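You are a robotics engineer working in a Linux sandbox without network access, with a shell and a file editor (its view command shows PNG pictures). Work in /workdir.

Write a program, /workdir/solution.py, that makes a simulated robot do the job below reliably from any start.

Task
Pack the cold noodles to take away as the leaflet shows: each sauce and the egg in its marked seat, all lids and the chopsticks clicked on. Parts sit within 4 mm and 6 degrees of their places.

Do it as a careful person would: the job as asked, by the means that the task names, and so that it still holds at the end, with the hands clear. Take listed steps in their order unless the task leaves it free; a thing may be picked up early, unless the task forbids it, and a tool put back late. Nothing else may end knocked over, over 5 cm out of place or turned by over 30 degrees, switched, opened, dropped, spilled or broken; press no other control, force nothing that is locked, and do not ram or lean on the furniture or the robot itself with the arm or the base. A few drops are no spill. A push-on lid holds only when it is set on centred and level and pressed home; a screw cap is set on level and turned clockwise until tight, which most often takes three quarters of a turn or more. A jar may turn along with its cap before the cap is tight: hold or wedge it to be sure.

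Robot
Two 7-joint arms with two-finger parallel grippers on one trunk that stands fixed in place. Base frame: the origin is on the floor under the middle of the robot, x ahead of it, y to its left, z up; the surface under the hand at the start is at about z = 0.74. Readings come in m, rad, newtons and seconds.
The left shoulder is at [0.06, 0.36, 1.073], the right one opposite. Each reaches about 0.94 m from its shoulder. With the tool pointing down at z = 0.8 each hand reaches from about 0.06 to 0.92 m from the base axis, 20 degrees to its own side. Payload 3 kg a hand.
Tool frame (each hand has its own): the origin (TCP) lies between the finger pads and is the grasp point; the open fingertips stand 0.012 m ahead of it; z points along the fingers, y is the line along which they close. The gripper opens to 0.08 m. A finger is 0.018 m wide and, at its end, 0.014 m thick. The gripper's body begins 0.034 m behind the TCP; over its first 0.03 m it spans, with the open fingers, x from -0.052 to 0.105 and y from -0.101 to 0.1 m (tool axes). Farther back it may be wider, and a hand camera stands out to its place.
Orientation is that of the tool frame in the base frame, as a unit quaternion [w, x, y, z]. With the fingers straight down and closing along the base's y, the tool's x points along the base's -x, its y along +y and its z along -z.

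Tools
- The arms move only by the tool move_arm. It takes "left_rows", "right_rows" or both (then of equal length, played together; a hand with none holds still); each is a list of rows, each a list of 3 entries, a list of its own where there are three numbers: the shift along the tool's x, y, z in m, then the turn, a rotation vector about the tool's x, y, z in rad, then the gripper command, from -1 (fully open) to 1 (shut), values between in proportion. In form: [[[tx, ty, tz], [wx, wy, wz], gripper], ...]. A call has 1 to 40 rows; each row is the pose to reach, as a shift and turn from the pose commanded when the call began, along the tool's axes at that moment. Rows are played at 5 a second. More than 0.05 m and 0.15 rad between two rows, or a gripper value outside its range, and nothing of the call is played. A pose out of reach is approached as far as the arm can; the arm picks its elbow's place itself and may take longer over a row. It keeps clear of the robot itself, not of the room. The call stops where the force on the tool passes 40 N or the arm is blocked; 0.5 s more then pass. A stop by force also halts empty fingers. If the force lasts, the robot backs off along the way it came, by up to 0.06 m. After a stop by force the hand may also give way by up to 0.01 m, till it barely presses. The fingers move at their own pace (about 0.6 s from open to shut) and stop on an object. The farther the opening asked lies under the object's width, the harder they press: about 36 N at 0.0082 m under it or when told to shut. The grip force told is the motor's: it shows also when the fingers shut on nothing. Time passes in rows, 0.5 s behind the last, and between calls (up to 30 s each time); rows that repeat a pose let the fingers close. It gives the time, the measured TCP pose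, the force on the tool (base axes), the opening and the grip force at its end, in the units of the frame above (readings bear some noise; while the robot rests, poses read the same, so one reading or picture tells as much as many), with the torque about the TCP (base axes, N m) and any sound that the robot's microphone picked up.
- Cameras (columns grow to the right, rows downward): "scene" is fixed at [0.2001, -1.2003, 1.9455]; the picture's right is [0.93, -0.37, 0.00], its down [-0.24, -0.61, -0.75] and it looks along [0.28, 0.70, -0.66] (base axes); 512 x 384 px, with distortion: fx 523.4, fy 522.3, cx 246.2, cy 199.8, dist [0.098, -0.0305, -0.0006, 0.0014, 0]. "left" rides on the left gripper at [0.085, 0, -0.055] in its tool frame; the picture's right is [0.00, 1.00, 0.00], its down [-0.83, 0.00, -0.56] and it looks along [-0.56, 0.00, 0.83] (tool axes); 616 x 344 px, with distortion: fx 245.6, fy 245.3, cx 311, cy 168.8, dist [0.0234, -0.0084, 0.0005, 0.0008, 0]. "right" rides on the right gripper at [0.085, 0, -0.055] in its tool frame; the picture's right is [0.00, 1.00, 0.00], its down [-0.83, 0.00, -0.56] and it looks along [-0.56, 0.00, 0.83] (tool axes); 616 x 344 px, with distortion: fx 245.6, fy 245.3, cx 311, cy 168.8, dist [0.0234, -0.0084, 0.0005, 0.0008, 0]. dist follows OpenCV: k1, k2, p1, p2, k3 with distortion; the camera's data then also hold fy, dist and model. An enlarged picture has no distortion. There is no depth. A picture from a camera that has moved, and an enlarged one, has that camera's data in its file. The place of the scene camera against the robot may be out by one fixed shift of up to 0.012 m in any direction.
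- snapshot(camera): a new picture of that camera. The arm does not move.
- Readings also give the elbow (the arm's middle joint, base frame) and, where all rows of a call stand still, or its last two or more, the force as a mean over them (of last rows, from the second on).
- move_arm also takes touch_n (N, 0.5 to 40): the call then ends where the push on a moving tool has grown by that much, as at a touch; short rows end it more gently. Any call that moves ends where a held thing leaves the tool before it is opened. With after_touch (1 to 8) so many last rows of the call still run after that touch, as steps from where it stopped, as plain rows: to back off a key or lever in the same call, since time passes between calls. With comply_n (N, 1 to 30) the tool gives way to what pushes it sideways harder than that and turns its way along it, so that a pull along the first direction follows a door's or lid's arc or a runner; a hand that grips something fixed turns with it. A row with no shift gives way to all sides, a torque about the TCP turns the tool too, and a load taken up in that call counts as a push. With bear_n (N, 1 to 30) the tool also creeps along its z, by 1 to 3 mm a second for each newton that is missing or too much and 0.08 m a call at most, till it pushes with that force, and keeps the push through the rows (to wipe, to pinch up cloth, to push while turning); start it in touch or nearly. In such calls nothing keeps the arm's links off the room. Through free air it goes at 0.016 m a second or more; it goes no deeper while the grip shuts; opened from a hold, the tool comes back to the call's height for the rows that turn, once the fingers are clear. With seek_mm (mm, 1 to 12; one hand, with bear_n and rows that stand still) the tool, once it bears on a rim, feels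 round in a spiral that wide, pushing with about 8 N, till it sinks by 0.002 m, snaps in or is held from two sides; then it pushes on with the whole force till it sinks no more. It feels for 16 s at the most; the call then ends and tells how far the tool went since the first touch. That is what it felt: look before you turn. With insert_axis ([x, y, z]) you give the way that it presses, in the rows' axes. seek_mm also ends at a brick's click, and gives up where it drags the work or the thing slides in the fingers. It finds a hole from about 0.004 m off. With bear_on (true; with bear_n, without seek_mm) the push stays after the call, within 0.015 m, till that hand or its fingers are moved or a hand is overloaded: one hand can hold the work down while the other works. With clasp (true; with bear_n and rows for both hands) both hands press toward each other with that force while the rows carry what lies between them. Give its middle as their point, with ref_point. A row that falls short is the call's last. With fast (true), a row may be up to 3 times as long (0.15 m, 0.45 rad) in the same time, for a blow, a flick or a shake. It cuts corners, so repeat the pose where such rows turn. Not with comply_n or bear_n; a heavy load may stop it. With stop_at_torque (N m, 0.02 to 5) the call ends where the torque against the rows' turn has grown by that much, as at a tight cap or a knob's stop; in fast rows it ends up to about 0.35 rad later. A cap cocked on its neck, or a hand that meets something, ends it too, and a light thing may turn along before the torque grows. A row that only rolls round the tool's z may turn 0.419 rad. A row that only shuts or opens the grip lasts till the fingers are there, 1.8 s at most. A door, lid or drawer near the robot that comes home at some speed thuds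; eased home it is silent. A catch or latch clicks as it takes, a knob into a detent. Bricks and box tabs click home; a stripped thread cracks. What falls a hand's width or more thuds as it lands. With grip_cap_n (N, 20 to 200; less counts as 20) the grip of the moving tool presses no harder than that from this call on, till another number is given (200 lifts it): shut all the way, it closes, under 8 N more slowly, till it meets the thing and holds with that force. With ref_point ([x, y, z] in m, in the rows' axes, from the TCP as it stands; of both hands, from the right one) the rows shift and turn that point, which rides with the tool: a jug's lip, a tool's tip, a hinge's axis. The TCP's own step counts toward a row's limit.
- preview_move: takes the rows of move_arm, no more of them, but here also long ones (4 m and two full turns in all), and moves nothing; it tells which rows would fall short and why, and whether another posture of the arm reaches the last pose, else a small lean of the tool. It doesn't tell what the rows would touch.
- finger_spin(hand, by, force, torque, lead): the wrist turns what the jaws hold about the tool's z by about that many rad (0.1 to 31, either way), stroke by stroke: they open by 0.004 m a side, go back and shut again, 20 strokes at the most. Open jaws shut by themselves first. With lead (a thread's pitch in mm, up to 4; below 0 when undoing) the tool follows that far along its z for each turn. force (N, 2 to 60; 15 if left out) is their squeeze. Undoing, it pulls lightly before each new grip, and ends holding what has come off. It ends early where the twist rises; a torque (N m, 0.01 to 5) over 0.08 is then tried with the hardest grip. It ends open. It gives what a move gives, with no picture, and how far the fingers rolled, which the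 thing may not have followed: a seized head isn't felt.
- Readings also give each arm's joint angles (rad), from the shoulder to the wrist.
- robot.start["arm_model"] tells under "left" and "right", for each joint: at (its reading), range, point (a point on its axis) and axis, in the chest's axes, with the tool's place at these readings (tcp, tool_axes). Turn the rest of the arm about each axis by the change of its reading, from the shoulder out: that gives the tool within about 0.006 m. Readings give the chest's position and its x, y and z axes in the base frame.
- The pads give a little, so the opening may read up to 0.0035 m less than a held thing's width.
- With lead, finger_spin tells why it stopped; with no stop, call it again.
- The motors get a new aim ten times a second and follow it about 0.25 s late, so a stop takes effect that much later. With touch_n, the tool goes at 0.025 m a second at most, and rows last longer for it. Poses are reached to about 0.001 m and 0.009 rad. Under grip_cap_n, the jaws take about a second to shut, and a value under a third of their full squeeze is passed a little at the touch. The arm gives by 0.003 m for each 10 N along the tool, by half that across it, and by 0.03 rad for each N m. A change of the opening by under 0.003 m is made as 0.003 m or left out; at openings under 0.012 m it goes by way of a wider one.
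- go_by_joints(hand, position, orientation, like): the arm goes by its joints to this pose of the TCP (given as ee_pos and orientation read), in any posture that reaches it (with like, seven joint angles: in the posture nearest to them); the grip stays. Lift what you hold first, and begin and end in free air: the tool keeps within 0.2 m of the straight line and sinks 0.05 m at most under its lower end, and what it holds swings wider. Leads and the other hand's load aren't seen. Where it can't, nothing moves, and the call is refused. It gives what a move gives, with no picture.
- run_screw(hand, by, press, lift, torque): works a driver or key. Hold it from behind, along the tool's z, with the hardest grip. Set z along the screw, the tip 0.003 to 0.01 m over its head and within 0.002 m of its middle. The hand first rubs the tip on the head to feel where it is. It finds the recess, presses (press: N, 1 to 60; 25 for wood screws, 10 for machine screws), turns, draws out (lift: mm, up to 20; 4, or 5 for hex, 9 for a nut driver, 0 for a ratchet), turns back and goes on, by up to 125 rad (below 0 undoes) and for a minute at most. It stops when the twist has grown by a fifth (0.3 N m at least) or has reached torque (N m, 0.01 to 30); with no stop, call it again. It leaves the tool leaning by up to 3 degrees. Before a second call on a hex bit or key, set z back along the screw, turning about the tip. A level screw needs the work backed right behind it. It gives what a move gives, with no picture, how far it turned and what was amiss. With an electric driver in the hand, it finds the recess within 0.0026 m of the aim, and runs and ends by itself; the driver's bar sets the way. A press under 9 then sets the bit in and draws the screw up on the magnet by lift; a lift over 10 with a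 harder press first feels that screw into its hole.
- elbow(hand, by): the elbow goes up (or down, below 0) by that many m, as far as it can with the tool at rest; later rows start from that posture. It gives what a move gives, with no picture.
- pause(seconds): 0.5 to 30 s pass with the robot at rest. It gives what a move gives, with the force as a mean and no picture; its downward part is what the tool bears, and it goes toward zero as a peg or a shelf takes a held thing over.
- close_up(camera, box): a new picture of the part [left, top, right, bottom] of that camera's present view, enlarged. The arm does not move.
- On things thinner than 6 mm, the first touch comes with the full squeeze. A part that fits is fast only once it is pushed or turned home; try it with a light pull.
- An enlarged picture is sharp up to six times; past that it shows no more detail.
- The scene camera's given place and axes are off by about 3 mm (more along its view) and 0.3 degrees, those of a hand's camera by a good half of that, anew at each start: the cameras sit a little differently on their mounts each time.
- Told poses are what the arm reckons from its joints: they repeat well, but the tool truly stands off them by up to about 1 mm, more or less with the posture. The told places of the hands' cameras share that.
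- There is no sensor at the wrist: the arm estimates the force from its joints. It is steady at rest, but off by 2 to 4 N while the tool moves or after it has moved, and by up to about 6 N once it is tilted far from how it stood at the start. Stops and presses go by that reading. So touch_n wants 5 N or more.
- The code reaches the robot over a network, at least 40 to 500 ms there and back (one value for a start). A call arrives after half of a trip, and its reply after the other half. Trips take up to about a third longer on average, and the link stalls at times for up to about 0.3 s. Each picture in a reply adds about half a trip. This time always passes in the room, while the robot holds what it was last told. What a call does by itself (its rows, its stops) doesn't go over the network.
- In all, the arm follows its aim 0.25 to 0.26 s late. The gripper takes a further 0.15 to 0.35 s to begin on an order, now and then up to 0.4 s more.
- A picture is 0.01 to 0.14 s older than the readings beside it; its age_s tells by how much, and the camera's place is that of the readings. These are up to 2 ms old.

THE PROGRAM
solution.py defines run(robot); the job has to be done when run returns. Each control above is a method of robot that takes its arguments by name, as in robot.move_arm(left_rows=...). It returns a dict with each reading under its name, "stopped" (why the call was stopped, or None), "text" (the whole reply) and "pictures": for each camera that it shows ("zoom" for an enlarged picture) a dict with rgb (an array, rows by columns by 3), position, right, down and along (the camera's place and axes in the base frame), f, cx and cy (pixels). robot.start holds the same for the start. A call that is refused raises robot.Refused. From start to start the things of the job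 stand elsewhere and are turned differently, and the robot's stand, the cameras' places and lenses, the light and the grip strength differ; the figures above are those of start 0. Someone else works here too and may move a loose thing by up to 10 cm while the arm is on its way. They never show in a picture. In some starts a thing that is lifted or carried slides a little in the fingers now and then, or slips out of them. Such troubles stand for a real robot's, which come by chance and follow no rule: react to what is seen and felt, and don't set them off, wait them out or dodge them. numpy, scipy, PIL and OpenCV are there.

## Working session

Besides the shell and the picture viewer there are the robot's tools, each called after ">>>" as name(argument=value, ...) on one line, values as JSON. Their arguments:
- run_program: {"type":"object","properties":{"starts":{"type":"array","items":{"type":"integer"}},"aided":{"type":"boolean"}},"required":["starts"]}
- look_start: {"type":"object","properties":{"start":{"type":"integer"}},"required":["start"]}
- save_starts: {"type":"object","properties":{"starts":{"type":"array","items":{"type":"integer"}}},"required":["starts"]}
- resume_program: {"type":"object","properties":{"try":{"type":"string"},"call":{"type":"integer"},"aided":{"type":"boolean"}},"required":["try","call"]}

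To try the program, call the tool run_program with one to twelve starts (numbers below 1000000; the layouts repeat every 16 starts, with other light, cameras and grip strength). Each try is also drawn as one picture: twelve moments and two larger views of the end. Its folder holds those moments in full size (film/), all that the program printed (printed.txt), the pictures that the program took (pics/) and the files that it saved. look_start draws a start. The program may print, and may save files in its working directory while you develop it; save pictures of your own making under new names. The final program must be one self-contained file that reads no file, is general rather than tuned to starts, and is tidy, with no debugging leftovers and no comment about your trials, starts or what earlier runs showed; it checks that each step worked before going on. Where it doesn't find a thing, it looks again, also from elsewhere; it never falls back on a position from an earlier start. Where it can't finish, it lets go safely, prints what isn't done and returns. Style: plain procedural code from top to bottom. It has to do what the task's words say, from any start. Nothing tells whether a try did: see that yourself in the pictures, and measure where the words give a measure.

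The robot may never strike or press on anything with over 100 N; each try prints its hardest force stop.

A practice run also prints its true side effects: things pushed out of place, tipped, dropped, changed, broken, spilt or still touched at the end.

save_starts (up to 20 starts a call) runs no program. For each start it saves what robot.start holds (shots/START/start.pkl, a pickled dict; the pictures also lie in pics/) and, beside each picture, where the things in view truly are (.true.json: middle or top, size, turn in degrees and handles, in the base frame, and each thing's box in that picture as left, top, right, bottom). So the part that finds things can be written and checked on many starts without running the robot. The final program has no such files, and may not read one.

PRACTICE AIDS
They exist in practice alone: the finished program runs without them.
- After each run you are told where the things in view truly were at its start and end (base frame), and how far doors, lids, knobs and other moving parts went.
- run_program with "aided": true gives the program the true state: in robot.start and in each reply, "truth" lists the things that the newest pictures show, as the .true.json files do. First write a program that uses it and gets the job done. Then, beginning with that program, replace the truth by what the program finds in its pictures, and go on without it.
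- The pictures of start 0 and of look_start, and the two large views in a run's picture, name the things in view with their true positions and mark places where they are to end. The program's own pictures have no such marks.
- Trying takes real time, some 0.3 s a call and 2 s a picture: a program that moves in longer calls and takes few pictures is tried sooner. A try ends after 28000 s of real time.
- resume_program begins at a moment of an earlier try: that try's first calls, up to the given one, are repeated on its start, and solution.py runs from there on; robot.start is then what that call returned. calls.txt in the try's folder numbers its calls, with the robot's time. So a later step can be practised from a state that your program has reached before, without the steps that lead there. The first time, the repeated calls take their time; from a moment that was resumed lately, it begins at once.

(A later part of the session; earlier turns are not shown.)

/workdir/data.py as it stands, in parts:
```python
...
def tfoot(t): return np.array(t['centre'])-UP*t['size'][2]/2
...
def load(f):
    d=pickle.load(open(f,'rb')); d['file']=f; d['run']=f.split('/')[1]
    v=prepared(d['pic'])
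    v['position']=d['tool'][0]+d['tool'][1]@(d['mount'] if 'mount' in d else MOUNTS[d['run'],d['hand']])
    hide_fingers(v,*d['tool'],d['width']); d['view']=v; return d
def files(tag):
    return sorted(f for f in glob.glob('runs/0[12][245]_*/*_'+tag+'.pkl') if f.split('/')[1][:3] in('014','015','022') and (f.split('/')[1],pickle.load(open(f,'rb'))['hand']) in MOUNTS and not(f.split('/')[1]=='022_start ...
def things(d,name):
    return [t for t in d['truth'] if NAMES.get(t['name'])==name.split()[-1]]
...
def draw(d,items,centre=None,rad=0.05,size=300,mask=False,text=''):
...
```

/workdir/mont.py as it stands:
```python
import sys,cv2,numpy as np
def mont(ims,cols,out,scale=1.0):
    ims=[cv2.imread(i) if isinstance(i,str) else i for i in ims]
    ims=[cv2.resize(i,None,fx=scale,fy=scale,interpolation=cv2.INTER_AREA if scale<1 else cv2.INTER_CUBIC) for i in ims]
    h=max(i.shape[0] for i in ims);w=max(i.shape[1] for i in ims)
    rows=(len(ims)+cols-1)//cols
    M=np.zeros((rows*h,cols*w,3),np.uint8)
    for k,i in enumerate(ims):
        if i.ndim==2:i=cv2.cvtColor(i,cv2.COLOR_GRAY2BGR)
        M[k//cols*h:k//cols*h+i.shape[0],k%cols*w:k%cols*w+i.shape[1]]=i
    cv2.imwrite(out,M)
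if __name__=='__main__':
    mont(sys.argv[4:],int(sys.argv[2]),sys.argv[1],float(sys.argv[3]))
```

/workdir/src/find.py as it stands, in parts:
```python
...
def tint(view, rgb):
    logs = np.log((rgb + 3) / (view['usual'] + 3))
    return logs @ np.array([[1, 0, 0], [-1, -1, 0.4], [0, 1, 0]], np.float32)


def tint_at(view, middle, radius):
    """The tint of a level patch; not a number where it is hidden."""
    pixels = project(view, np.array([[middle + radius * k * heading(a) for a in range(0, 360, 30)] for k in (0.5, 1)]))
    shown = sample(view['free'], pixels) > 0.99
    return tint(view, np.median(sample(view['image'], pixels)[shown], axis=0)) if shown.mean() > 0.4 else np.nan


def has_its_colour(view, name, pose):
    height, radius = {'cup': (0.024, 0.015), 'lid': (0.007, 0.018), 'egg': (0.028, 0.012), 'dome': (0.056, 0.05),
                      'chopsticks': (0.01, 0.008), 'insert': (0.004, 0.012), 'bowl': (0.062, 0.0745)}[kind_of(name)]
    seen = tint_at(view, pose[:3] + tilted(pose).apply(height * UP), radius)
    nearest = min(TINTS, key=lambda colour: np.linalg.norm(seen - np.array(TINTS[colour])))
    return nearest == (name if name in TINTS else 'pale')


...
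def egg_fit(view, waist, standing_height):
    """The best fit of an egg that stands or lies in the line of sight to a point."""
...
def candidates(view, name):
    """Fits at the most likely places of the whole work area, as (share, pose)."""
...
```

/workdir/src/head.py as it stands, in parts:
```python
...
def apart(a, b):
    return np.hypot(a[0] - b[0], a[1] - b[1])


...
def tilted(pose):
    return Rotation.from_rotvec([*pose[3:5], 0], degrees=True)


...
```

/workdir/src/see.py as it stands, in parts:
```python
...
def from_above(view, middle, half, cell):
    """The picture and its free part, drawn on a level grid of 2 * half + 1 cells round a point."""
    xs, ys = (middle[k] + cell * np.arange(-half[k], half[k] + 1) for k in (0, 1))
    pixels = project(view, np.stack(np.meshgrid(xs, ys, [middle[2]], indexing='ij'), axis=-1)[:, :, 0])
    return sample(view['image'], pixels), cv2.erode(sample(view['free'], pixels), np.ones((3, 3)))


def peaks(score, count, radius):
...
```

```bash
cd /workdir; cat t_phys.py; cat t2.py; cat data.py; cat f1.py
```

```text
def truth(name):
    return [(t['centre'],t['yaw'],t['tilt']) for t in state['reading'].get('truth',[]) if t['name']==name]
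def save(name,pic):
    import pickle
    cv2.imwrite(name+'.png',pic['rgb'][:,:,::-1]); pickle.dump(pic,open(name+'.pkl','wb'))
def snap(h,name):
    r=state['robot'].snapshot(camera=h); save(name,r['pictures'][h]); state['reading']['truth']=r.get('truth',[])
def tell(tag,h):
    r=state['reading']
    extra=[l for l in r['text'].split('\n') if not l.startswith(('left_','right_','chest','time','left j','right j'))]
    a=state[h]
    print(tag,r['time'],h,r[h+'_ee_pos'],'F',r[h+'_contact_force'],'w',r[h+'_grip_width'],r[h+'_finger_force'],'aim',np.round(a['aim'][0],4),'q6,7',r[h+'_joint angles'][5:],'%.3f %.0f'%reach_left(h,tool_pose(h)[0],a['yaw'],a['lean'])[:2],extra)
class Spy:
    def __init__(s,r): s.r=r; s.start=r.start; s.Refused=r.Refused
    def __getattr__(s,n):
        f=getattr(s.r,n)
        def g(**k):
            r=f(**k)
            for l in r['text'].split('\n'):
                if 'heard' in l or 'out of reach' in l or 'stopped' in l or 'left the' in l: print('   >>',n,r.get('time'),l[:220])
            return r
        return g
def init(robot):
    robot=Spy(robot)
    state.update(robot=robot,reading=robot.start,clicks=0)
    for h in ('left','right'):
        R=tool_pose(h)[1]; yaw=np.degrees(np.arctan2(-R[0,1],R[1,1])); q=robot.start[h+'_joint angles']
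        guess=(q[6]-q[0]-q[2])*OWN_SIDE[h]*180/np.pi
        state[h]=dict(yaw=guess+wrap(yaw-guess),lean=np.degrees(np.arcsin(R[2,0])),opening=robot.start[h+'_grip_width'],aim=tool_pose(h))
def seatpos(c,yaw,k):
    return c+0.042*heading(yaw+{'vinegar':45,'chilli':135,'sesame':225,'egg':315}[k])
NAMES={'takeaway bowl':'bowl','sauce insert':'insert','chilli oil cup':'chilli','vinegar cup':'vinegar','sesame paste cup':'sesame','tea egg':'egg','dome lid':'dome','chopstick pack':'pack','cup lid':'lid','egg stand':'stand'}
def tfoot(t):
    return np.array(t['centre'])-UP*t['size'][2]/2
def record(h,tag,**kw):
    import pickle
    r=state['robot'].snapshot(camera=h); n=state['n']=state.get('n',0)+1
    pickle.dump(dict(pic=r['pictures'][h],truth=r['truth'],hand=h,tool=tool_pose(h),arm=dict(state[h]),width=state['reading'][h+'_grip_width'],world=dict(world),tag=tag,**kw),open('%03d_%s.pkl'%(n,tag.replace(' ','')),'wb'))
    return r['truth']
def tget(T,name):
    c=[t for t in T if NAMES.get(t['name'])==name.split()[0]]
    if not c: return None
    if name in world: c.sort(key=lambda t:np.linalg.norm(tfoot(t)-world[name][0]))
    t=c[0]; return tfoot(t),t['yaw'],t['tilt']
def use(h):
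    state['busy']=h; park(OTHER[h])
def seat(k):
    return world['insert'][0]+SEAT_FLOOR*UP+SEAT_CIRCLE*heading(world['insert'][1]+SEAT_ANGLE[k])
def transfer(name,goal_fn,base,under=()):
    kind=kind_of(name); wide,shut,loose=OPENINGS[kind]
    for attempt in range(5):
        g=choose_grasp(name,goal_fn(),under); print('PLAN',name,{k:(round(float(v),2) if k!='hand' else v) for k,v in g.items()} if g else None)
        if not g: raise Trouble(name)
        h,lean=g['hand'],g['lean']; use(h)
        p=grip_point(kind,world[name][0],g['take_yaw'],lean)
        travel(h,p+0.05*UP,g['take_yaw'],lean,g['wide'])
        t=tget(record(h,'hover_'+name),name)
        if t is None:
            T=state['robot'].snapshot(camera='scene')['truth']; t=tget(T,name)
        moved=np.linalg.norm(t[0]-world[name][0]); world[name]=t[:2]
        if moved>0.006: print('MOVED',name,moved,t); continue
        p=grip_point(kind,world[name][0],g['take_yaw'],lean)
        move(h,p+0.035*UP,speed=0.06)
        t=tget(record(h,'near_'+name),name)
        if t is None: continue
        moved=np.linalg.norm(t[0]-world[name][0]); world[name]=t[:2]
        if moved>0.002: print('MOVED2',name,moved,t); continue
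        move(h,p,speed=0.06); tell('down',h); w,f=set_fingers(h,shut); print('  grip',w,f)
        sh=shut
        for _ in range(4):
            if f>=3: break
            sh-=(5-f)/4200 if f>0.8 else 0.0008
            set_fingers(h,loose); w,f=set_fingers(h,sh); print('  regrip',sh,w,f)
        rel=frame(g['take_yaw'],lean).T@(world[name][0]-tool_pose(h)[0])
        goal=goal_fn(); q=grip_point(kind,goal[0],g['put_yaw'],lean)
        top=obstacles([name])[:,3].max(); height=top+0.015+(p-world[name][0])[2]
        view=at_height(q,height)+0.055*heading(g['put_yaw'])*(1.6 if kind=='insert' else 1 if kind in('cup','lid','egg') else 0)
        if not move(h,at_height(p,height),speed=0.12,pull_in=True)['stopped']: travel(h,view,g['put_yaw'],lean,speed=0.12,height=height)
        world[name]=(tool_pose(h)[0]+tool_pose(h)[1]@rel,goal[1])
        T=record(h,'held_'+name); t=tget(T,name)
        if t is None or state['reading'][h+'_finger_force']<1:
            print('LOST',name,t); tell('lost',h); travel(h,np.array([0.58,0.03*OWN_SIDE[h],1.05]),0,0,0.0); record(h,'lost_'+name); T=state['robot'].snapshot(camera='scene')['truth']; t=tget(T,name); print(t)
            if t is None or t[2]>30: raise Trouble('fallen '+name)
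            world[name]=t[:2]; continue
        rel2=tool_pose(h)[1].T@(t[0]-tool_pose(h)[0]); print('  slip',np.round((rel2-rel)*1000,1),'tilt',t[2],'w',state['reading'][h+'_grip_width'],state['reading'][h+'_finger_force'])
        for b in base:
            tb=tget(T,b)
            if tb is not None:
                if np.linalg.norm(tb[0]-world[b][0])>0.004: print('MOVED',b,tb[0]-world[b][0])
                world[b]=tb[:2]
        goal=goal_fn(); q=goal[0]-frame(g['put_yaw'],lean)@rel2
        move(h,at_height(q,height),speed=0.1)
        move(h,q+0.012*UP,speed=0.06); move(h,q-0.001*UP,speed=0.02); tell('set',h)
        set_fingers(h,loose); move(h,q+0.045*UP,speed=0.08)
        world[name]=goal
        t=tget(record(h,'put_'+name),name); print('  put',np.round((t[0]-goal[0])*1000,1),t[1:],goal[1])
        world[name]=t[:2]
        return
def press(spot,yaws,opening,skip):
    h,yaw,lean,p=choose_press(spot,yaws,opening,skip); use(h); n=state['clicks']
    travel(h,p+0.05*UP,yaw,lean,0.06,height=obstacles([])[:,3].max()+0.04); record(h,'prepress_'+skip[0]); set_fingers(h,opening)
    move(h,p+0.003*UP,speed=0.04)
    for d in (0.006,0.010,0.014,0.018,0.021):
        move(h,p-d*UP,speed=0.015); tell('press %s %d'%(yaw,lean),h)
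        if state['clicks']>n or state['reading']['stopped']: break
    move(h,p+0.04*UP,speed=0.06); print('  clicked',state['clicks']-n)
def run(robot):
    import sys
    out=sys.stdout; sys.stdout=open('log.txt','w')
    try: job(robot)
    finally: sys.stdout.close(); sys.stdout=out
def job(robot):
    init(robot); state['busy']='left'
    for h in ('left','right'):
        s=OWN_SIDE[h]; use(h)
        for k,(p,yaw,lean) in enumerate((((0.58,0.03*s,1.05),0,0),((0.70,0.2*s,1.0),-170*s,34))):
            travel(h,np.array(p),yaw,lean,0.0); T=record(h,'survey%d'%k)
            for t in T:
                n=NAMES.get(t['name'])
                if n=='lid':
                    if any(np.linalg.norm(world[l][0]-tfoot(t))<0.02 for l in LIDS if l in world): continue
                    n=([l for l in LIDS if l not in world]+[None])[0]
                if n: world[n]=(tfoot(t),t['yaw'])
    print('WORLD',{k:(np.round(v[0],3).tolist(),v[1]) for k,v in world.items()})
    try:
        transfer('insert',lambda:(world['bowl'][0]+BOWL_LEDGE*UP,world['bowl'][1]),['bowl'],['bowl'])
        for k in SAUCES: transfer(k,lambda:(seat(k),0),['bowl','insert'],['insert'])
        for l,k in zip(sorted(LIDS,key=lambda l:-world[l][0][1]),SAUCES):
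            transfer(l,lambda:(world[k][0]+LID_ON_CUP*UP,0),['bowl','insert',k],[k])
            press(world[l][0]+0.009*UP,np.arange(-270,270,10),0.0,[l,k])
        transfer('egg',lambda:(seat('egg'),0),['bowl','insert'],['insert'])
        transfer('dome',lambda:(world['bowl'][0]+DOME_ON_BOWL*UP,world['insert'][1]),['bowl'])
        ys=world['dome'][1]+90+np.arange(-360,361,180)
        press(world['dome'][0]+DOME_ROOF*UP,ys,0.045,['dome'])
        record(state['busy'],'pressed_dome')
        transfer('pack',lambda:(world['dome'][0]+(DOME_ROOF+0.009)*UP,world['dome'][1]),['dome'],['dome'])
        press(world['dome'][0]+(DOME_ROOF+0.012)*UP,ys,0.04,['pack','dome'])
        t=tget(record(state['busy'],'pressed_pack'),'pack'); print(t)
    except Trouble as e: print('TROUBLE',e)
    park('left'); park('right')
import pickle,glob,os,numpy as np,cv2
exec(''.join(open('src/%s.py'%n).read() for n in ('head','see','find')))
from mont import mont
np.set_printoptions(suppress=True,linewidth=200)
NAMES={'takeaway bowl':'bowl','sauce insert':'insert','chilli oil cup':'chilli','vinegar cup':'vinegar','sesame paste cup':'sesame','tea egg':'egg','dome lid':'dome','chopstick pack':'chopsticks','cup lid':'lid','egg stand':'stand','chopstick rest':'rest'}
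def tfoot(t): return np.array(t['centre'])-UP*t['size'][2]/2
MOUNTS=pickle.load(open('v/mounts.pkl','rb'))
def load(f):
    d=pickle.load(open(f,'rb')); d['file']=f; d['run']=f.split('/')[1]
    v=prepared(d['pic'])
    v['position']=d['tool'][0]+d['tool'][1]@(d['mount'] if 'mount' in d else MOUNTS[d['run'],d['hand']])
    hide_fingers(v,*d['tool'],d['width']); d['view']=v; return d
def files(tag):
    return sorted(f for f in glob.glob('runs/0[12][245]_*/*_'+tag+'.pkl') if f.split('/')[1][:3] in('014','015','022') and (f.split('/')[1],pickle.load(open(f,'rb'))['hand']) in MOUNTS and not(f.split('/')[1]=='022_start16' and int(f.split('/')[2][:3])>28))
def things(d,name):
    return [t for t in d['truth'] if NAMES.get(t['name'])==name.split()[-1]]
def tpose(t): return np.array([*tfoot(t),0,0,t['yaw']])
def nearest(d,name):
    c=things(d,name)
    return min(c,key=lambda t:np.linalg.norm(tfoot(t)-d['tool'][0])) if c else None
def draw(d,items,centre=None,rad=0.05,size=300,mask=False,text=''):
    v=d['view']; im=v['rgb'][:,:,::-1].copy()
    if mask: im[v['free']<.5]//=2
    if centre is None: x0,y0,k,W,H=0,0,1.0,616,344
    else:
        c=project(v,np.array(centre)); r=v['f']*rad/((centre-v['position'])@v['along']); k=size/2/r; x0,y0=c-r; W=H=size
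    im=cv2.warpAffine(im,np.array([[k,0,-x0*k],[0,k,-y0*k]]),(W,H),flags=cv2.INTER_CUBIC)
    im=np.clip(im*(110/max(40,im.mean())),0,255).astype(np.uint8)
    for kind,pose,col in items:
        T=turned(pose); o=outline_seen(v,kind,pose)
        for p in (project(v,pose[:3]+T.apply(o[:,:3]))-[x0,y0])*k: cv2.circle(im,(int(round(p[0]*4)),int(round(p[1]*4))),3,col,-1,cv2.LINE_AA,2)
    cv2.putText(im,d['run'][9:]+' '+d['tag']+' '+text,(2,12),0,0.4,(0,255,255),1)
    return im
from data import *
import time,sys
ORDER=['bowl','insert','dome','chopsticks','egg',*SAUCES,'chilli lid','vinegar lid','sesame lid']
S={}
for f in files(sys.argv[1]):
    d=load(f); world.clear(); t0=time.time(); line=[]
    for n in ORDER:
        p=find(d['view'],n); T=things(d,n)
        if p is None:
            if T: line.append('MISS '+n)
            continue
        world[n]=p
        if not T: line.append('unlisted %s %s'%(n,p.round(2))); continue
        t=min(T,key=lambda t:apart(tfoot(t),p)); e=apart(tfoot(t),p)*1000; dy=wrap(p[5]-t['yaw'],{'insert':360}.get(n,180)) if n in PERIOD else 0
        S.setdefault(kind_of(n),[]).append((e,abs(dy),abs(p[2]-tfoot(t)[2])*1000))
        if e>6 or abs(dy)>4 or np.hypot(*p[3:5])>5: line.append('BAD %s %.0f %.0f tilt %.0f'%(n,e,dy,np.hypot(*p[3:5])))
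    if line: print(d['run'],d['hand'],'%.1fs'%(time.time()-t0),line,flush=True)
for k,a in S.items(): print(k,len(a),np.mean(a,0).round(1),np.max(a,0).round(1))
```

```bash
cd /workdir; cat mont.py; ls start0/pics; cat > g1.py <<'E'
from data import *
import sys
ims=[]
for f in files('survey0')[:40]:
    d=load(f); v=d['view']; T=things(d,'egg')
    if not T: continue
    c=sorted(candidates(v,'egg'),key=lambda r:-r[0]); t=T[0]
    out=[]
    for s,p in c:
        w=p[:3]+tilted(p).apply(0.028*UP)
        out.append('%.2f e%.0f t%.0f %s %s'%(s,apart(w,tfoot(t))*1000,np.hypot(*p[3:5]),has_its_colour(v,'egg',p),np.round(tint_at(v,w,0.012),2)))
    print(d['run'],d['hand'],out)
    ims.append(draw(d,[],np.array(t['centre']),0.06,200))
mont(ims,'v/a.png',8) if False else None
rows=[np.hstack(ims[i:i+8]) for i in range(0,len(ims)-7,8)]
cv2.imwrite('v/a.png',np.vstack(rows))
E
python g1.py
```

```text
import sys,cv2,numpy as np
def mont(ims,cols,out,scale=1.0):
    ims=[cv2.imread(i) if isinstance(i,str) else i for i in ims]
    ims=[cv2.resize(i,None,fx=scale,fy=scale,interpolation=cv2.INTER_AREA if scale<1 else cv2.INTER_CUBIC) for i in ims]
    h=max(i.shape[0] for i in ims);w=max(i.shape[1] for i in ims)
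    rows=(len(ims)+cols-1)//cols
    M=np.zeros((rows*h,cols*w,3),np.uint8)
    for k,i in enumerate(ims):
        if i.ndim==2:i=cv2.cvtColor(i,cv2.COLOR_GRAY2BGR)
        M[k//cols*h:k//cols*h+i.shape[0],k%cols*w:k%cols*w+i.shape[1]]=i
    cv2.imwrite(out,M)
if __name__=='__main__':
    mont(sys.argv[4:],int(sys.argv[2]),sys.argv[1],float(sys.argv[3]))
000_left.json
000_left.png
000_right.json
000_right.png
000_scene.json
000_scene.png
014_start3 left ['0.73 e4 t0 True [ 0.17 -0.06 -0.03]', '0.10 e257 t0 False [ 0.06 -0.08 -0.04]', '0.10 e552 t0 True [ 0.05 -0.1  -0.05]']
014_start3 right ['0.19 e147 t0 True [ 0.06 -0.1  -0.05]', '0.18 e256 t0 True [ 0.06 -0.1  -0.04]', '0.10 e186 t0 True [ 0.06 -0.1  -0.05]']
015_start1 left ['0.44 e13 t105 True [ 0.19 -0.17 -0.06]', '0.19 e44 t102 False [ 0.05 -0.02 -0.03]', '0.12 e135 t0 False [ 0.05 -0.06 -0.06]']
015_start1 right ['0.27 e26 t102 True [ 0.11 -0.07 -0.03]', '0.12 e134 t102 True [ 0.07 -0.08 -0.07]', '0.10 e150 t0 True [ 0.06 -0.12 -0.04]']
015_start12 left ['0.37 e47 t101 False [ 0.04 -0.06 -0.02]', '0.37 e21 t104 True [ 0.2  -0.15 -0.09]', '0.10 e87 t0 False [ 0.05 -0.1  -0.03]']
015_start12 right ['0.29 e21 t0 True [ 0.12 -0.08 -0.03]', '0.27 e39 t102 False [ 0.05 -0.1  -0.04]', '0.10 e168 t0 True [ 0.06 -0.09 -0.09]']
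015_start2 left ['0.30 e32 t102 True [ 0.1  -0.13 -0.01]', '0.25 e20 t0 True [ 0.1  -0.01 -0.05]', '0.18 e96 t0 False [ 0.06 -0.09 -0.03]']
015_start2 right ['0.37 e31 t101 True [ 0.11 -0.09 -0.03]', '0.35 e31 t102 True [ 0.09 -0.04 -0.06]', '0.10 e87 t0 True [ 0.05 -0.12 -0.04]']
015_start4 left ['0.47 e27 t0 True [ 0.09 -0.08 -0.02]', '0.17 e165 t102 True [ 0.09 -0.1  -0.03]', '0.10 e181 t0 True [ 0.07 -0.09 -0.07]']
015_start4 right ['0.87 e2 t0 True [ 0.17 -0.1  -0.05]', '0.37 e42 t101 False [ 0.04 -0.09 -0.02]', '0.34 e39 t102 False [ 0.05 -0.05 -0.04]']
015_start5 left ['0.59 e4 t0 True [ 0.18 -0.18 -0.04]', '0.22 e34 t0 False [ 0.04 -0.05 -0.02]', '0.10 e173 t0 True [ 0.05 -0.12 -0.04]']
015_start5 right ['0.57 e3 t0 True [ 0.18 -0.13 -0.07]', '0.31 e36 t0 False [ 0.04 -0.07 -0.04]', '0.10 e166 t0 True [ 0.05 -0.12 -0.04]']
015_start8 left ['0.47 e26 t103 True [ 0.12 -0.05 -0.05]', '0.30 e31 t102 True [ 0.08 -0.08 -0.01]', '0.12 e127 t0 True [ 0.06 -0.1  -0.02]']
015_start8 right ['0.77 e3 t0 True [ 0.17 -0.13 -0.07]', '0.22 e131 t0 False [ 0.06 -0.08 -0.05]', '0.12 e140 t0 True [ 0.05 -0.11 -0.04]']
022_start10 left ['0.53 e22 t104 True [ 0.18 -0.05 -0.07]', '0.30 e37 t101 False [ 0.06 -0.08 -0.01]', '0.12 e112 t0 False [ 0.06 -0.1  -0.02]']
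022_start10 right ['0.43 e13 t103 True [ 0.16 -0.14 -0.06]', '0.35 e26 t0 False [ 0.05 -0.05 -0.04]', '0.10 e114 t0 True [ 0.05 -0.11 -0.04]']
022_start11 left ['0.61 e2 t0 True [ 0.21 -0.16 -0.06]', '0.20 e44 t102 False [ 0.06 -0.06 -0.02]', '0.16 e121 t0 True [ 0.07 -0.07 -0.03]']
022_start11 right ['0.25 e28 t0 False [ 0.06 -0.06 -0.03]', '0.20 e127 t0 True [ 0.07 -0.11 -0.05]', '0.17 e206 t102 True [ 0.07 -0.12 -0.04]']
022_start13 left ['0.59 e12 t0 True [ 0.17 -0.17 -0.04]', '0.43 e25 t104 True [ 0.17 -0.06 -0.04]', '0.10 e539 t0 False [ 0.04 -0.09 -0.05]']
022_start13 right ['0.73 e10 t105 True [ 0.19 -0.14 -0.07]', '0.29 e458 t0 False [ 0.05 -0.09 -0.03]', '0.12 e148 t0 False [ 0.05 -0.08 -0.03]']
022_start14 left ['0.58 e190 t102 True [ 0.13 -0.08 -0.02]', '0.48 e23 t104 True [ 0.15 -0.04 -0.09]', '0.10 e533 t0 False [ 0.05 -0.09 -0.04]']
022_start14 right ['0.35 e39 t0 True [ 0.05 -0.11 -0.04]', '0.29 e23 t103 True [ 0.16 -0.05 -0.03]', '0.18 e442 t0 True [ 0.05 -0.11 -0.05]']
022_start15 left ['0.39 e20 t0 True [ 0.11 -0.01 -0.04]', '0.33 e28 t0 True [ 0.07 -0.13 -0.01]', '0.10 e577 t0 True [ 0.06 -0.12 -0.05]']
022_start15 right ['0.38 e31 t102 True [ 0.07 -0.07 -0.08]', '0.35 e28 t0 True [ 0.08 -0.13 -0.04]', '0.25 e113 t0 True [ 0.06 -0.13 -0.04]']
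022_start16 left ['0.80 e2 t0 True [ 0.18 -0.16 -0.05]', '0.20 e162 t0 False [ 0.05 -0.11 -0.03]', '0.16 e135 t0 False [ 0.05 -0.07 -0.05]']
022_start16 right ['0.29 e24 t102 True [ 0.13 -0.05 -0.06]', '0.12 e100 t102 True [ 0.05 -0.1  -0.05]', '0.10 e172 t0 False [ 0.04 -0.11 -0.04]']
022_start19 left ['0.70 e2 t0 True [ 0.17 -0.11 -0.03]', '0.14 e210 t0 False [ 0.05 -0.07 -0.04]', '0.10 e169 t0 False [ 0.05 -0.11 -0.02]']
022_start19 right ['0.22 e256 t0 True [ 0.05 -0.09 -0.1 ]', '0.21 e214 t0 False [ 0.04 -0.08 -0.05]', '0.14 e172 t0 True [ 0.05 -0.12 -0.03]']
022_start6 left ['0.61 e254 t0 True [ 0.12 -0.06 -0.02]', '0.37 e28 t101 True [ 0.1  -0.06 -0.05]', '0.32 e28 t102 True [ 0.09 -0.08 -0.01]']
022_start6 right ['0.53 e11 t106 True [ 0.17 -0.16 -0.07]', '0.21 e132 t102 True [ 0.05 -0.12 -0.05]', '0.12 e152 t0 False [ 0.04 -0.11 -0.03]']
022_start7 left ['0.46 e23 t103 True [ 0.17 -0.1  -0.08]', '0.33 e35 t101 False [ 0.05 -0.09 -0.01]', '0.12 e156 t0 False [ 0.05 -0.08 -0.03]']
022_start7 right ['0.62 e14 t106 True [ 0.19 -0.18 -0.08]', '0.20 e49 t102 False [ 0.07 -0.03 -0.01]', '0.10 e157 t0 False [ 0.05 -0.09 -0.04]']
022_start9 left ['0.79 e5 t0 True [ 0.2  -0.14 -0.06]', '0.12 e173 t0 True [ 0.07 -0.1  -0.03]', '0.10 e210 t0 True [ 0.07 -0.1  -0.03]']
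022_start9 right ['0.97 e2 t0 True [ 0.2  -0.14 -0.07]', '0.30 e34 t0 False [ 0.04 -0.09 -0.04]', '0.22 e169 t0 False [ 0.04 -0.09 -0.04]']
```

View /workdir/start0/pics/000_scene.png

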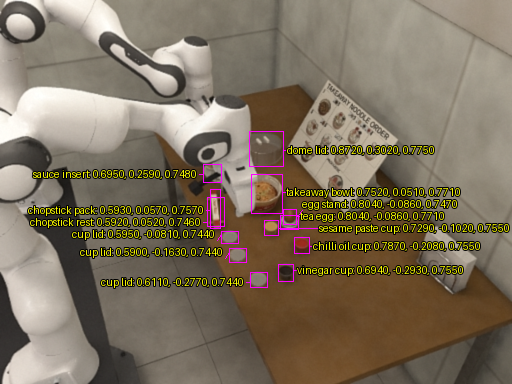

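View /workdir/v/a.png

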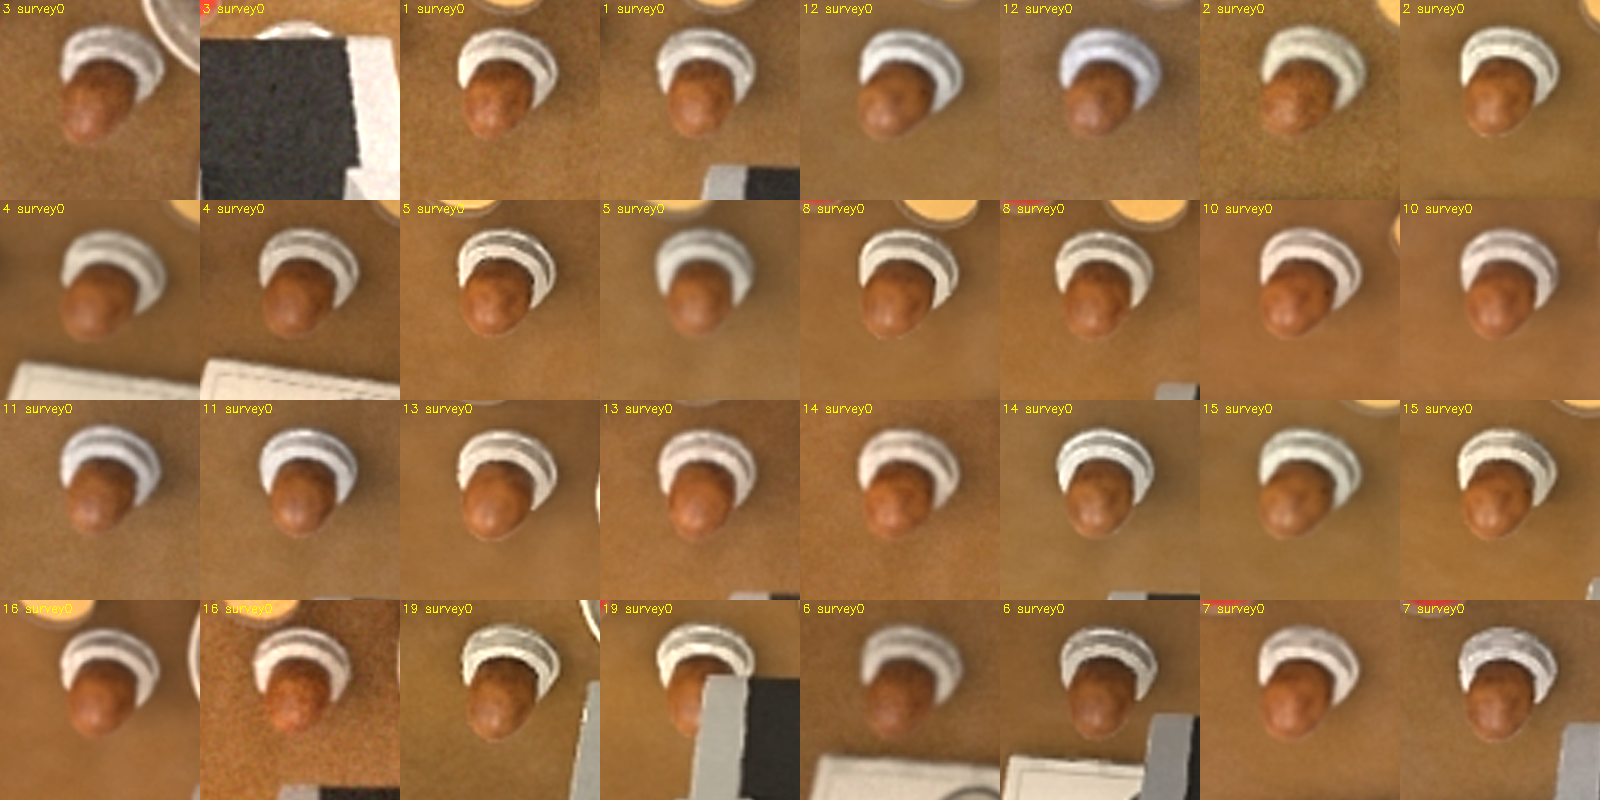

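```bash
cd /workdir; python -c "
from data import *
fs=files('survey0')[:4]+files('survey1')[:2]
mont([draw(load(f),[]) for f in fs],2,'v/b.png')"
```

```text
(no output)
```

View /workdir/v/b.png

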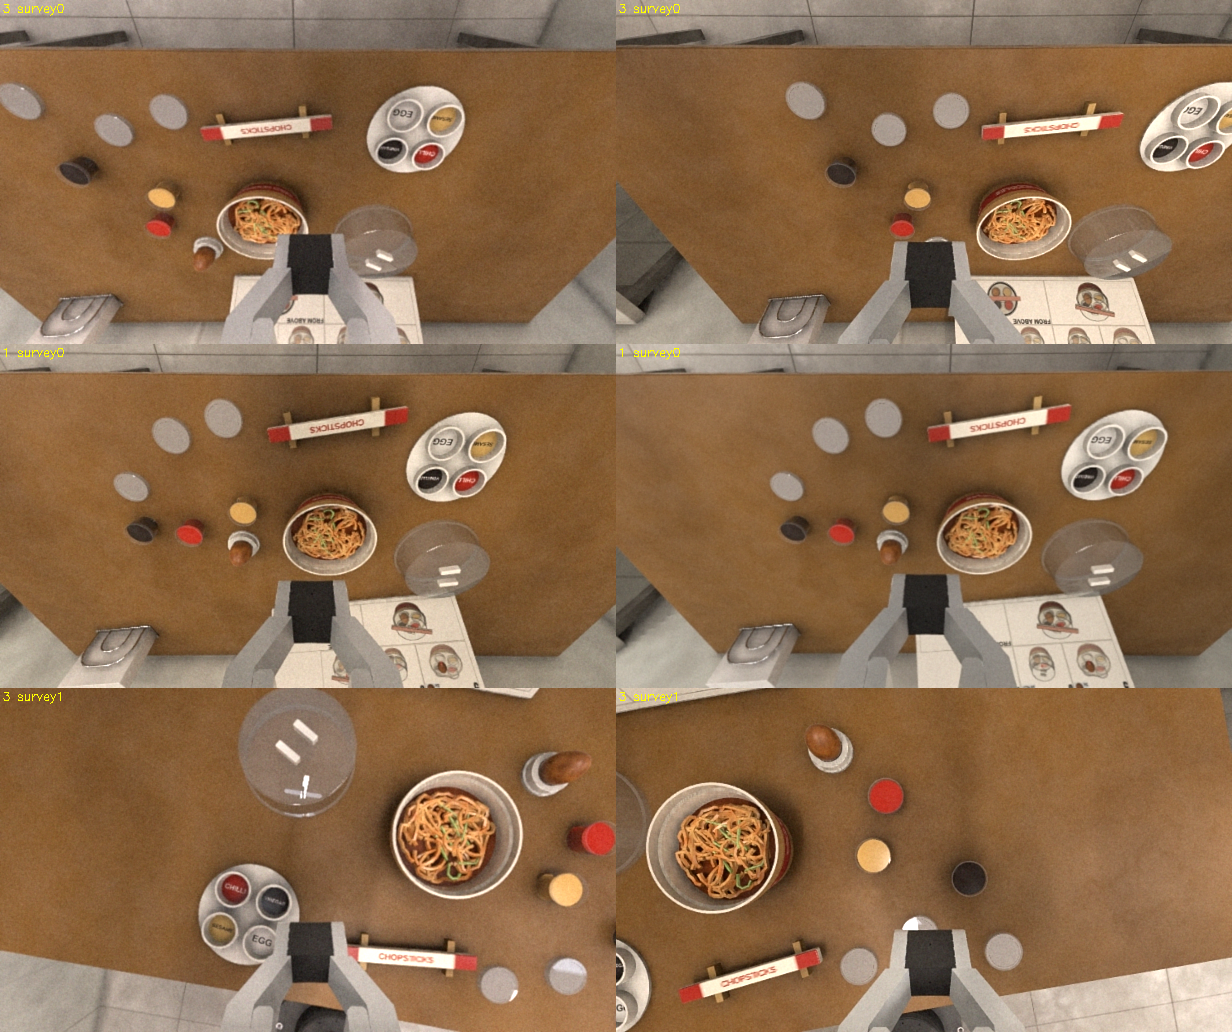

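```bash
cd /workdir; cat > g1.py <<'E'
from data import *
import sys
def blob(view):
    middle,span=WORK_AREA
    cell, waist = 0.002, middle + 0.028 * UP
    half = (np.array(span) / cell).astype(int)
    plan, shown = from_above(view, waist, half, cell)
    red,blue,bright=np.moveaxis(tint(view,plan),2,0)
    like=shown*np.clip(red,0,0.2)*(red<0.4)*(blue<0.08)
    score=cv2.GaussianBlur(like,(0,0),0.009/cell)-cv2.GaussianBlur(like,(0,0),0.025/cell)
    return [(score[i,j],waist+cell*np.array([i-half[0],j-half[1],0])) for i,j in peaks(score,3,0.03/cell)]
for f in files('survey0')+files('survey1')+files('lost_egg'):
    d=load(f); v=d['view']; T=things(d,'egg')
    if not T: continue
    t=T[0]; out=[]
    for s,w in blob(v):
        sh,p=egg_fit(v,w,TABLE+0.004)
        c=p[:3]+tilted(p).apply(0.027*UP)
        out.append('%.3f b%.0f | %.2f e%.0f t%.0f'%(s,apart(w,t['centre'])*1000,sh,apart(c,t['centre'])*1000,np.hypot(*p[3:5])))
    print(d['run'],d['tag'],d['hand'],out)
E
python g1.py
```

```text
014_start3 survey0 left ['0.100 b7 | 0.67 e6 t101', '0.069 b194 | 0.67 e189 t104', '0.063 b138 | 0.59 e140 t0']
014_start3 survey0 right ['0.052 b229 | 0.65 e225 t0', '0.046 b143 | 0.60 e139 t101', '0.043 b144 | 0.67 e145 t0']
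015_start1 survey0 left ['0.102 b6 | 0.70 e5 t102', '0.064 b125 | 0.63 e122 t102', '0.058 b217 | 0.68 e214 t103']
015_start1 survey0 right ['0.102 b7 | 0.72 e5 t0', '0.063 b220 | 0.56 e219 t105', '0.051 b130 | 0.64 e132 t0']
015_start12 survey0 left ['0.105 b3 | 0.81 e3 t0', '0.068 b201 | 0.72 e201 t0', '0.066 b297 | 0.62 e300 t101']
015_start12 survey0 right ['0.101 b5 | 0.77 e4 t0', '0.066 b302 | 0.64 e299 t0', '0.062 b207 | 0.68 e208 t0']
015_start2 survey0 left ['0.099 b6 | 0.65 e6 t101', '0.067 b172 | 0.58 e174 t101', '0.061 b268 | 0.60 e270 t101']
015_start2 survey0 right ['0.101 b8 | 0.85 e7 t0', '0.061 b270 | 0.73 e268 t0', '0.059 b172 | 0.66 e173 t101']
015_start4 survey0 left ['0.090 b1 | 0.85 e1 t0', '0.065 b147 | 0.60 e143 t102', '0.058 b242 | 0.83 e245 t100']
015_start4 survey0 right ['0.100 b8 | 0.67 e6 t100', '0.071 b147 | 0.63 e147 t102', '0.067 b244 | 0.69 e245 t102']
015_start5 survey0 left ['0.102 b5 | 0.88 e5 t0', '0.063 b214 | 0.69 e213 t103', '0.060 b121 | 0.73 e122 t0']
015_start5 survey0 right ['0.100 b7 | 0.73 e5 t0', '0.067 b208 | 0.62 e212 t103', '0.046 b129 | 0.62 e131 t104']
015_start8 survey0 left ['0.100 b6 | 0.77 e5 t0', '0.072 b131 | 0.73 e133 t0', '0.063 b217 | 0.62 e220 t0']
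015_start8 survey0 right ['0.098 b4 | 0.79 e3 t0', '0.066 b131 | 0.65 e130 t101', '0.066 b228 | 0.71 e225 t0']
022_start10 survey0 left ['0.101 b5 | 0.83 e5 t0', '0.065 b148 | 0.68 e147 t0', '0.064 b244 | 0.69 e244 t101']
022_start10 survey0 right ['0.096 b6 | 0.87 e4 t0', '0.069 b251 | 0.69 e249 t102', '0.066 b152 | 0.66 e152 t0']
022_start11 survey0 left ['0.100 b8 | 0.79 e7 t0', '0.067 b115 | 0.62 e109 t102', '0.055 b207 | 0.63 e204 t101']
022_start11 survey0 right ['0.096 b8 | 0.85 e4 t101', '0.062 b118 | 0.69 e120 t0', '0.051 b217 | 0.72 e215 t0']
022_start13 survey0 left ['0.100 b4 | 0.83 e4 t0', '0.066 b89 | 0.61 e88 t0', '0.053 b183 | 0.67 e183 t101']
022_start13 survey0 right ['0.100 b7 | 0.79 e6 t100', '0.070 b92 | 0.63 e92 t0', '0.057 b192 | 0.77 e190 t0']
022_start14 survey0 left ['0.103 b5 | 0.72 e6 t101', '0.063 b107 | 0.60 e106 t0', '0.059 b195 | 0.63 e195 t102']
022_start14 survey0 right ['0.101 b7 | 0.86 e6 t0', '0.067 b108 | 0.66 e107 t0', '0.055 b206 | 0.64 e206 t0']
022_start15 survey0 left ['0.097 b4 | 0.85 e8 t101', '0.069 b155 | 0.63 e153 t102', '0.066 b250 | 0.75 e248 t102']
022_start15 survey0 right ['0.098 b6 | 0.83 e5 t0', '0.065 b156 | 0.67 e157 t102', '0.057 b257 | 0.73 e253 t0']
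022_start16 survey0 left ['0.102 b6 | 0.91 e5 t0', '0.070 b193 | 0.71 e193 t0', '0.069 b103 | 0.65 e96 t101']
022_start16 survey0 right ['0.094 b7 | 0.76 e6 t0', '0.064 b197 | 0.70 e192 t0', '0.060 b104 | 0.58 e104 t0']
022_start19 survey0 left ['0.105 b9 | 0.84 e6 t100', '0.072 b139 | 0.68 e141 t0', '0.048 b196 | 0.85 e197 t0']
022_start19 survey0 right ['0.070 b141 | 0.64 e140 t0', '0.058 b229 | 0.60 e229 t101', '0.043 b198 | 0.73 e194 t103']
022_start6 survey0 left ['0.099 b5 | 0.72 e7 t102', '0.065 b242 | 0.63 e239 t101', '0.062 b172 | 0.56 e168 t103']
022_start6 survey0 right ['0.098 b8 | 0.76 e4 t101', '0.072 b172 | 0.70 e173 t0', '0.064 b263 | 0.62 e262 t102']
022_start7 survey0 left ['0.104 b6 | 0.73 e7 t100', '0.067 b140 | 0.61 e140 t0', '0.057 b216 | 0.70 e215 t103']
022_start7 survey0 right ['0.105 b6 | 0.85 e5 t0', '0.068 b142 | 0.75 e142 t0', '0.059 b240 | 0.81 e239 t0']
022_start9 survey0 left ['0.095 b6 | 0.85 e5 t0', '0.063 b110 | 0.63 e111 t102', '0.051 b211 | 0.75 e212 t101']
022_start9 survey0 right ['0.099 b6 | 0.91 e5 t0', '0.070 b114 | 0.64 e114 t0', '0.063 b213 | 0.63 e211 t101']
014_start3 survey1 left ['0.108 b5 | 0.69 e4 t0', '0.064 b144 | 0.50 e138 t101', '0.056 b201 | 0.70 e204 t0']
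014_start3 survey1 right ['0.093 b8 | 0.95 e4 t0', '0.058 b153 | 0.63 e150 t0', '0.049 b238 | 0.49 e244 t103']
015_start1 survey1 left ['0.111 b5 | 0.81 e4 t0', '0.057 b126 | 0.60 e127 t0', '0.050 b186 | 0.73 e190 t0']
015_start1 survey1 right ['0.089 b5 | 1.02 e2 t0', '0.070 b151 | 0.64 e150 t0', '0.052 b183 | 0.50 e183 t0']
015_start12 survey1 left ['0.119 b6 | 0.68 e7 t100', '0.065 b201 | 0.52 e197 t0', '0.052 b269 | 0.65 e267 t103']
015_start12 survey1 right ['0.083 b5 | 1.10 e1 t0', '0.059 b258 | 0.60 e264 t102', '0.057 b307 | 0.58 e315 t103']
015_start2 survey1 left ['0.118 b9 | 0.69 e7 t100', '0.061 b170 | 0.51 e165 t102', '0.056 b239 | 0.65 e236 t103']
015_start2 survey1 right ['0.086 b4 | 1.10 e1 t0', '0.065 b220 | 0.58 e225 t103', '0.050 b281 | 0.57 e288 t102']
015_start4 survey1 left ['0.120 b7 | 0.70 e4 t102', '0.060 b218 | 0.66 e220 t0', '0.059 b142 | 0.59 e134 t101']
015_start4 survey1 right ['0.084 b3 | 1.10 e1 t0', '0.055 b212 | 0.54 e222 t100', '0.051 b250 | 0.70 e250 t0']
015_start5 survey1 left ['0.113 b3 | 0.89 e3 t0', '0.057 b128 | 0.63 e123 t101', '0.046 b181 | 0.75 e180 t103']
015_start5 survey1 right ['0.091 b6 | 1.04 e3 t0', '0.067 b143 | 0.54 e142 t0', '0.065 b208 | 0.63 e213 t103']
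015_start8 survey1 left ['0.111 b2 | 0.79 e2 t0', '0.063 b130 | 0.59 e130 t0', '0.054 b156 | 0.67 e147 t100']
015_start8 survey1 right ['0.089 b4 | 1.08 e2 t0', '0.062 b166 | 0.62 e162 t0', '0.057 b230 | 0.72 e236 t103']
022_start10 survey1 left ['0.111 b5 | 0.86 e5 t0', '0.061 b147 | 0.65 e141 t102', '0.052 b219 | 0.73 e220 t0']
022_start10 survey1 right ['0.084 b5 | 1.08 e2 t0', '0.068 b249 | 0.77 e247 t0', '0.053 b214 | 0.58 e219 t103']
022_start11 survey1 left ['0.116 b3 | 0.85 e3 t0', '0.057 b106 | 0.48 e106 t0', '0.055 b164 | 0.58 e163 t103']
022_start11 survey1 right ['0.090 b3 | 0.95 e1 t0', '0.060 b218 | 0.63 e221 t104', '0.054 b180 | 0.57 e177 t0']
022_start13 survey1 left ['0.116 b4 | 0.83 e2 t0', '0.063 b84 | 0.64 e83 t0', '0.053 b158 | 0.66 e153 t102']
022_start13 survey1 right ['0.089 b5 | 1.04 e2 t0', '0.059 b149 | 0.63 e147 t0', '0.054 b196 | 0.52 e195 t0']
022_start14 survey1 left ['0.114 b2 | 0.91 e2 t0', '0.055 b103 | 0.54 e96 t101', '0.052 b176 | 0.70 e175 t102']
022_start14 survey1 right ['0.089 b6 | 1.08 e1 t0', '0.070 b204 | 0.69 e211 t103', '0.056 b168 | 0.60 e166 t0']
022_start15 survey1 left ['0.110 b3 | 0.79 e3 t0', '0.062 b154 | 0.60 e148 t101', '0.053 b224 | 0.66 e226 t0']
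022_start15 survey1 right ['0.087 b6 | 1.10 e2 t0', '0.063 b260 | 0.72 e256 t0', '0.058 b209 | 0.60 e217 t102']
022_start16 survey1 left ['0.115 b4 | 0.89 e4 t0', '0.057 b106 | 0.64 e105 t0', '0.051 b120 | 0.69 e114 t101']
022_start16 survey1 right ['0.088 b6 | 0.86 e2 t0', '0.061 b130 | 0.54 e136 t102', '0.051 b160 | 0.47 e160 t0']
022_start19 survey1 left ['0.111 b5 | 0.79 e4 t0', '0.055 b144 | 0.56 e139 t102', '0.048 b199 | 0.74 e196 t102']
022_start19 survey1 right ['0.094 b7 | 1.10 e3 t0', '0.060 b152 | 0.60 e157 t102', '0.046 b238 | 0.55 e244 t102']
022_start6 survey1 left ['0.110 b4 | 0.67 e9 t100', '0.055 b175 | 0.58 e176 t0', '0.053 b171 | 0.50 e168 t102']
022_start6 survey1 right ['0.093 b6 | 1.04 e3 t0', '0.063 b256 | 0.68 e262 t104', '0.062 b183 | 0.62 e188 t102']
022_start7 survey1 left ['0.109 b6 | 0.72 e4 t0', '0.063 b141 | 0.63 e131 t100', '0.055 b208 | 0.62 e211 t0']
022_start7 survey1 right ['0.089 b7 | 1.02 e3 t0', '0.059 b179 | 0.57 e185 t102', '0.050 b249 | 0.51 e260 t99']
022_start9 survey1 left ['0.113 b4 | 0.85 e2 t0', '0.061 b108 | 0.60 e100 t101', '0.051 b179 | 0.65 e175 t102']
022_start9 survey1 right ['0.090 b7 | 0.97 e3 t0', '0.055 b178 | 0.62 e186 t102', '0.047 b220 | 0.58 e227 t103']
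```

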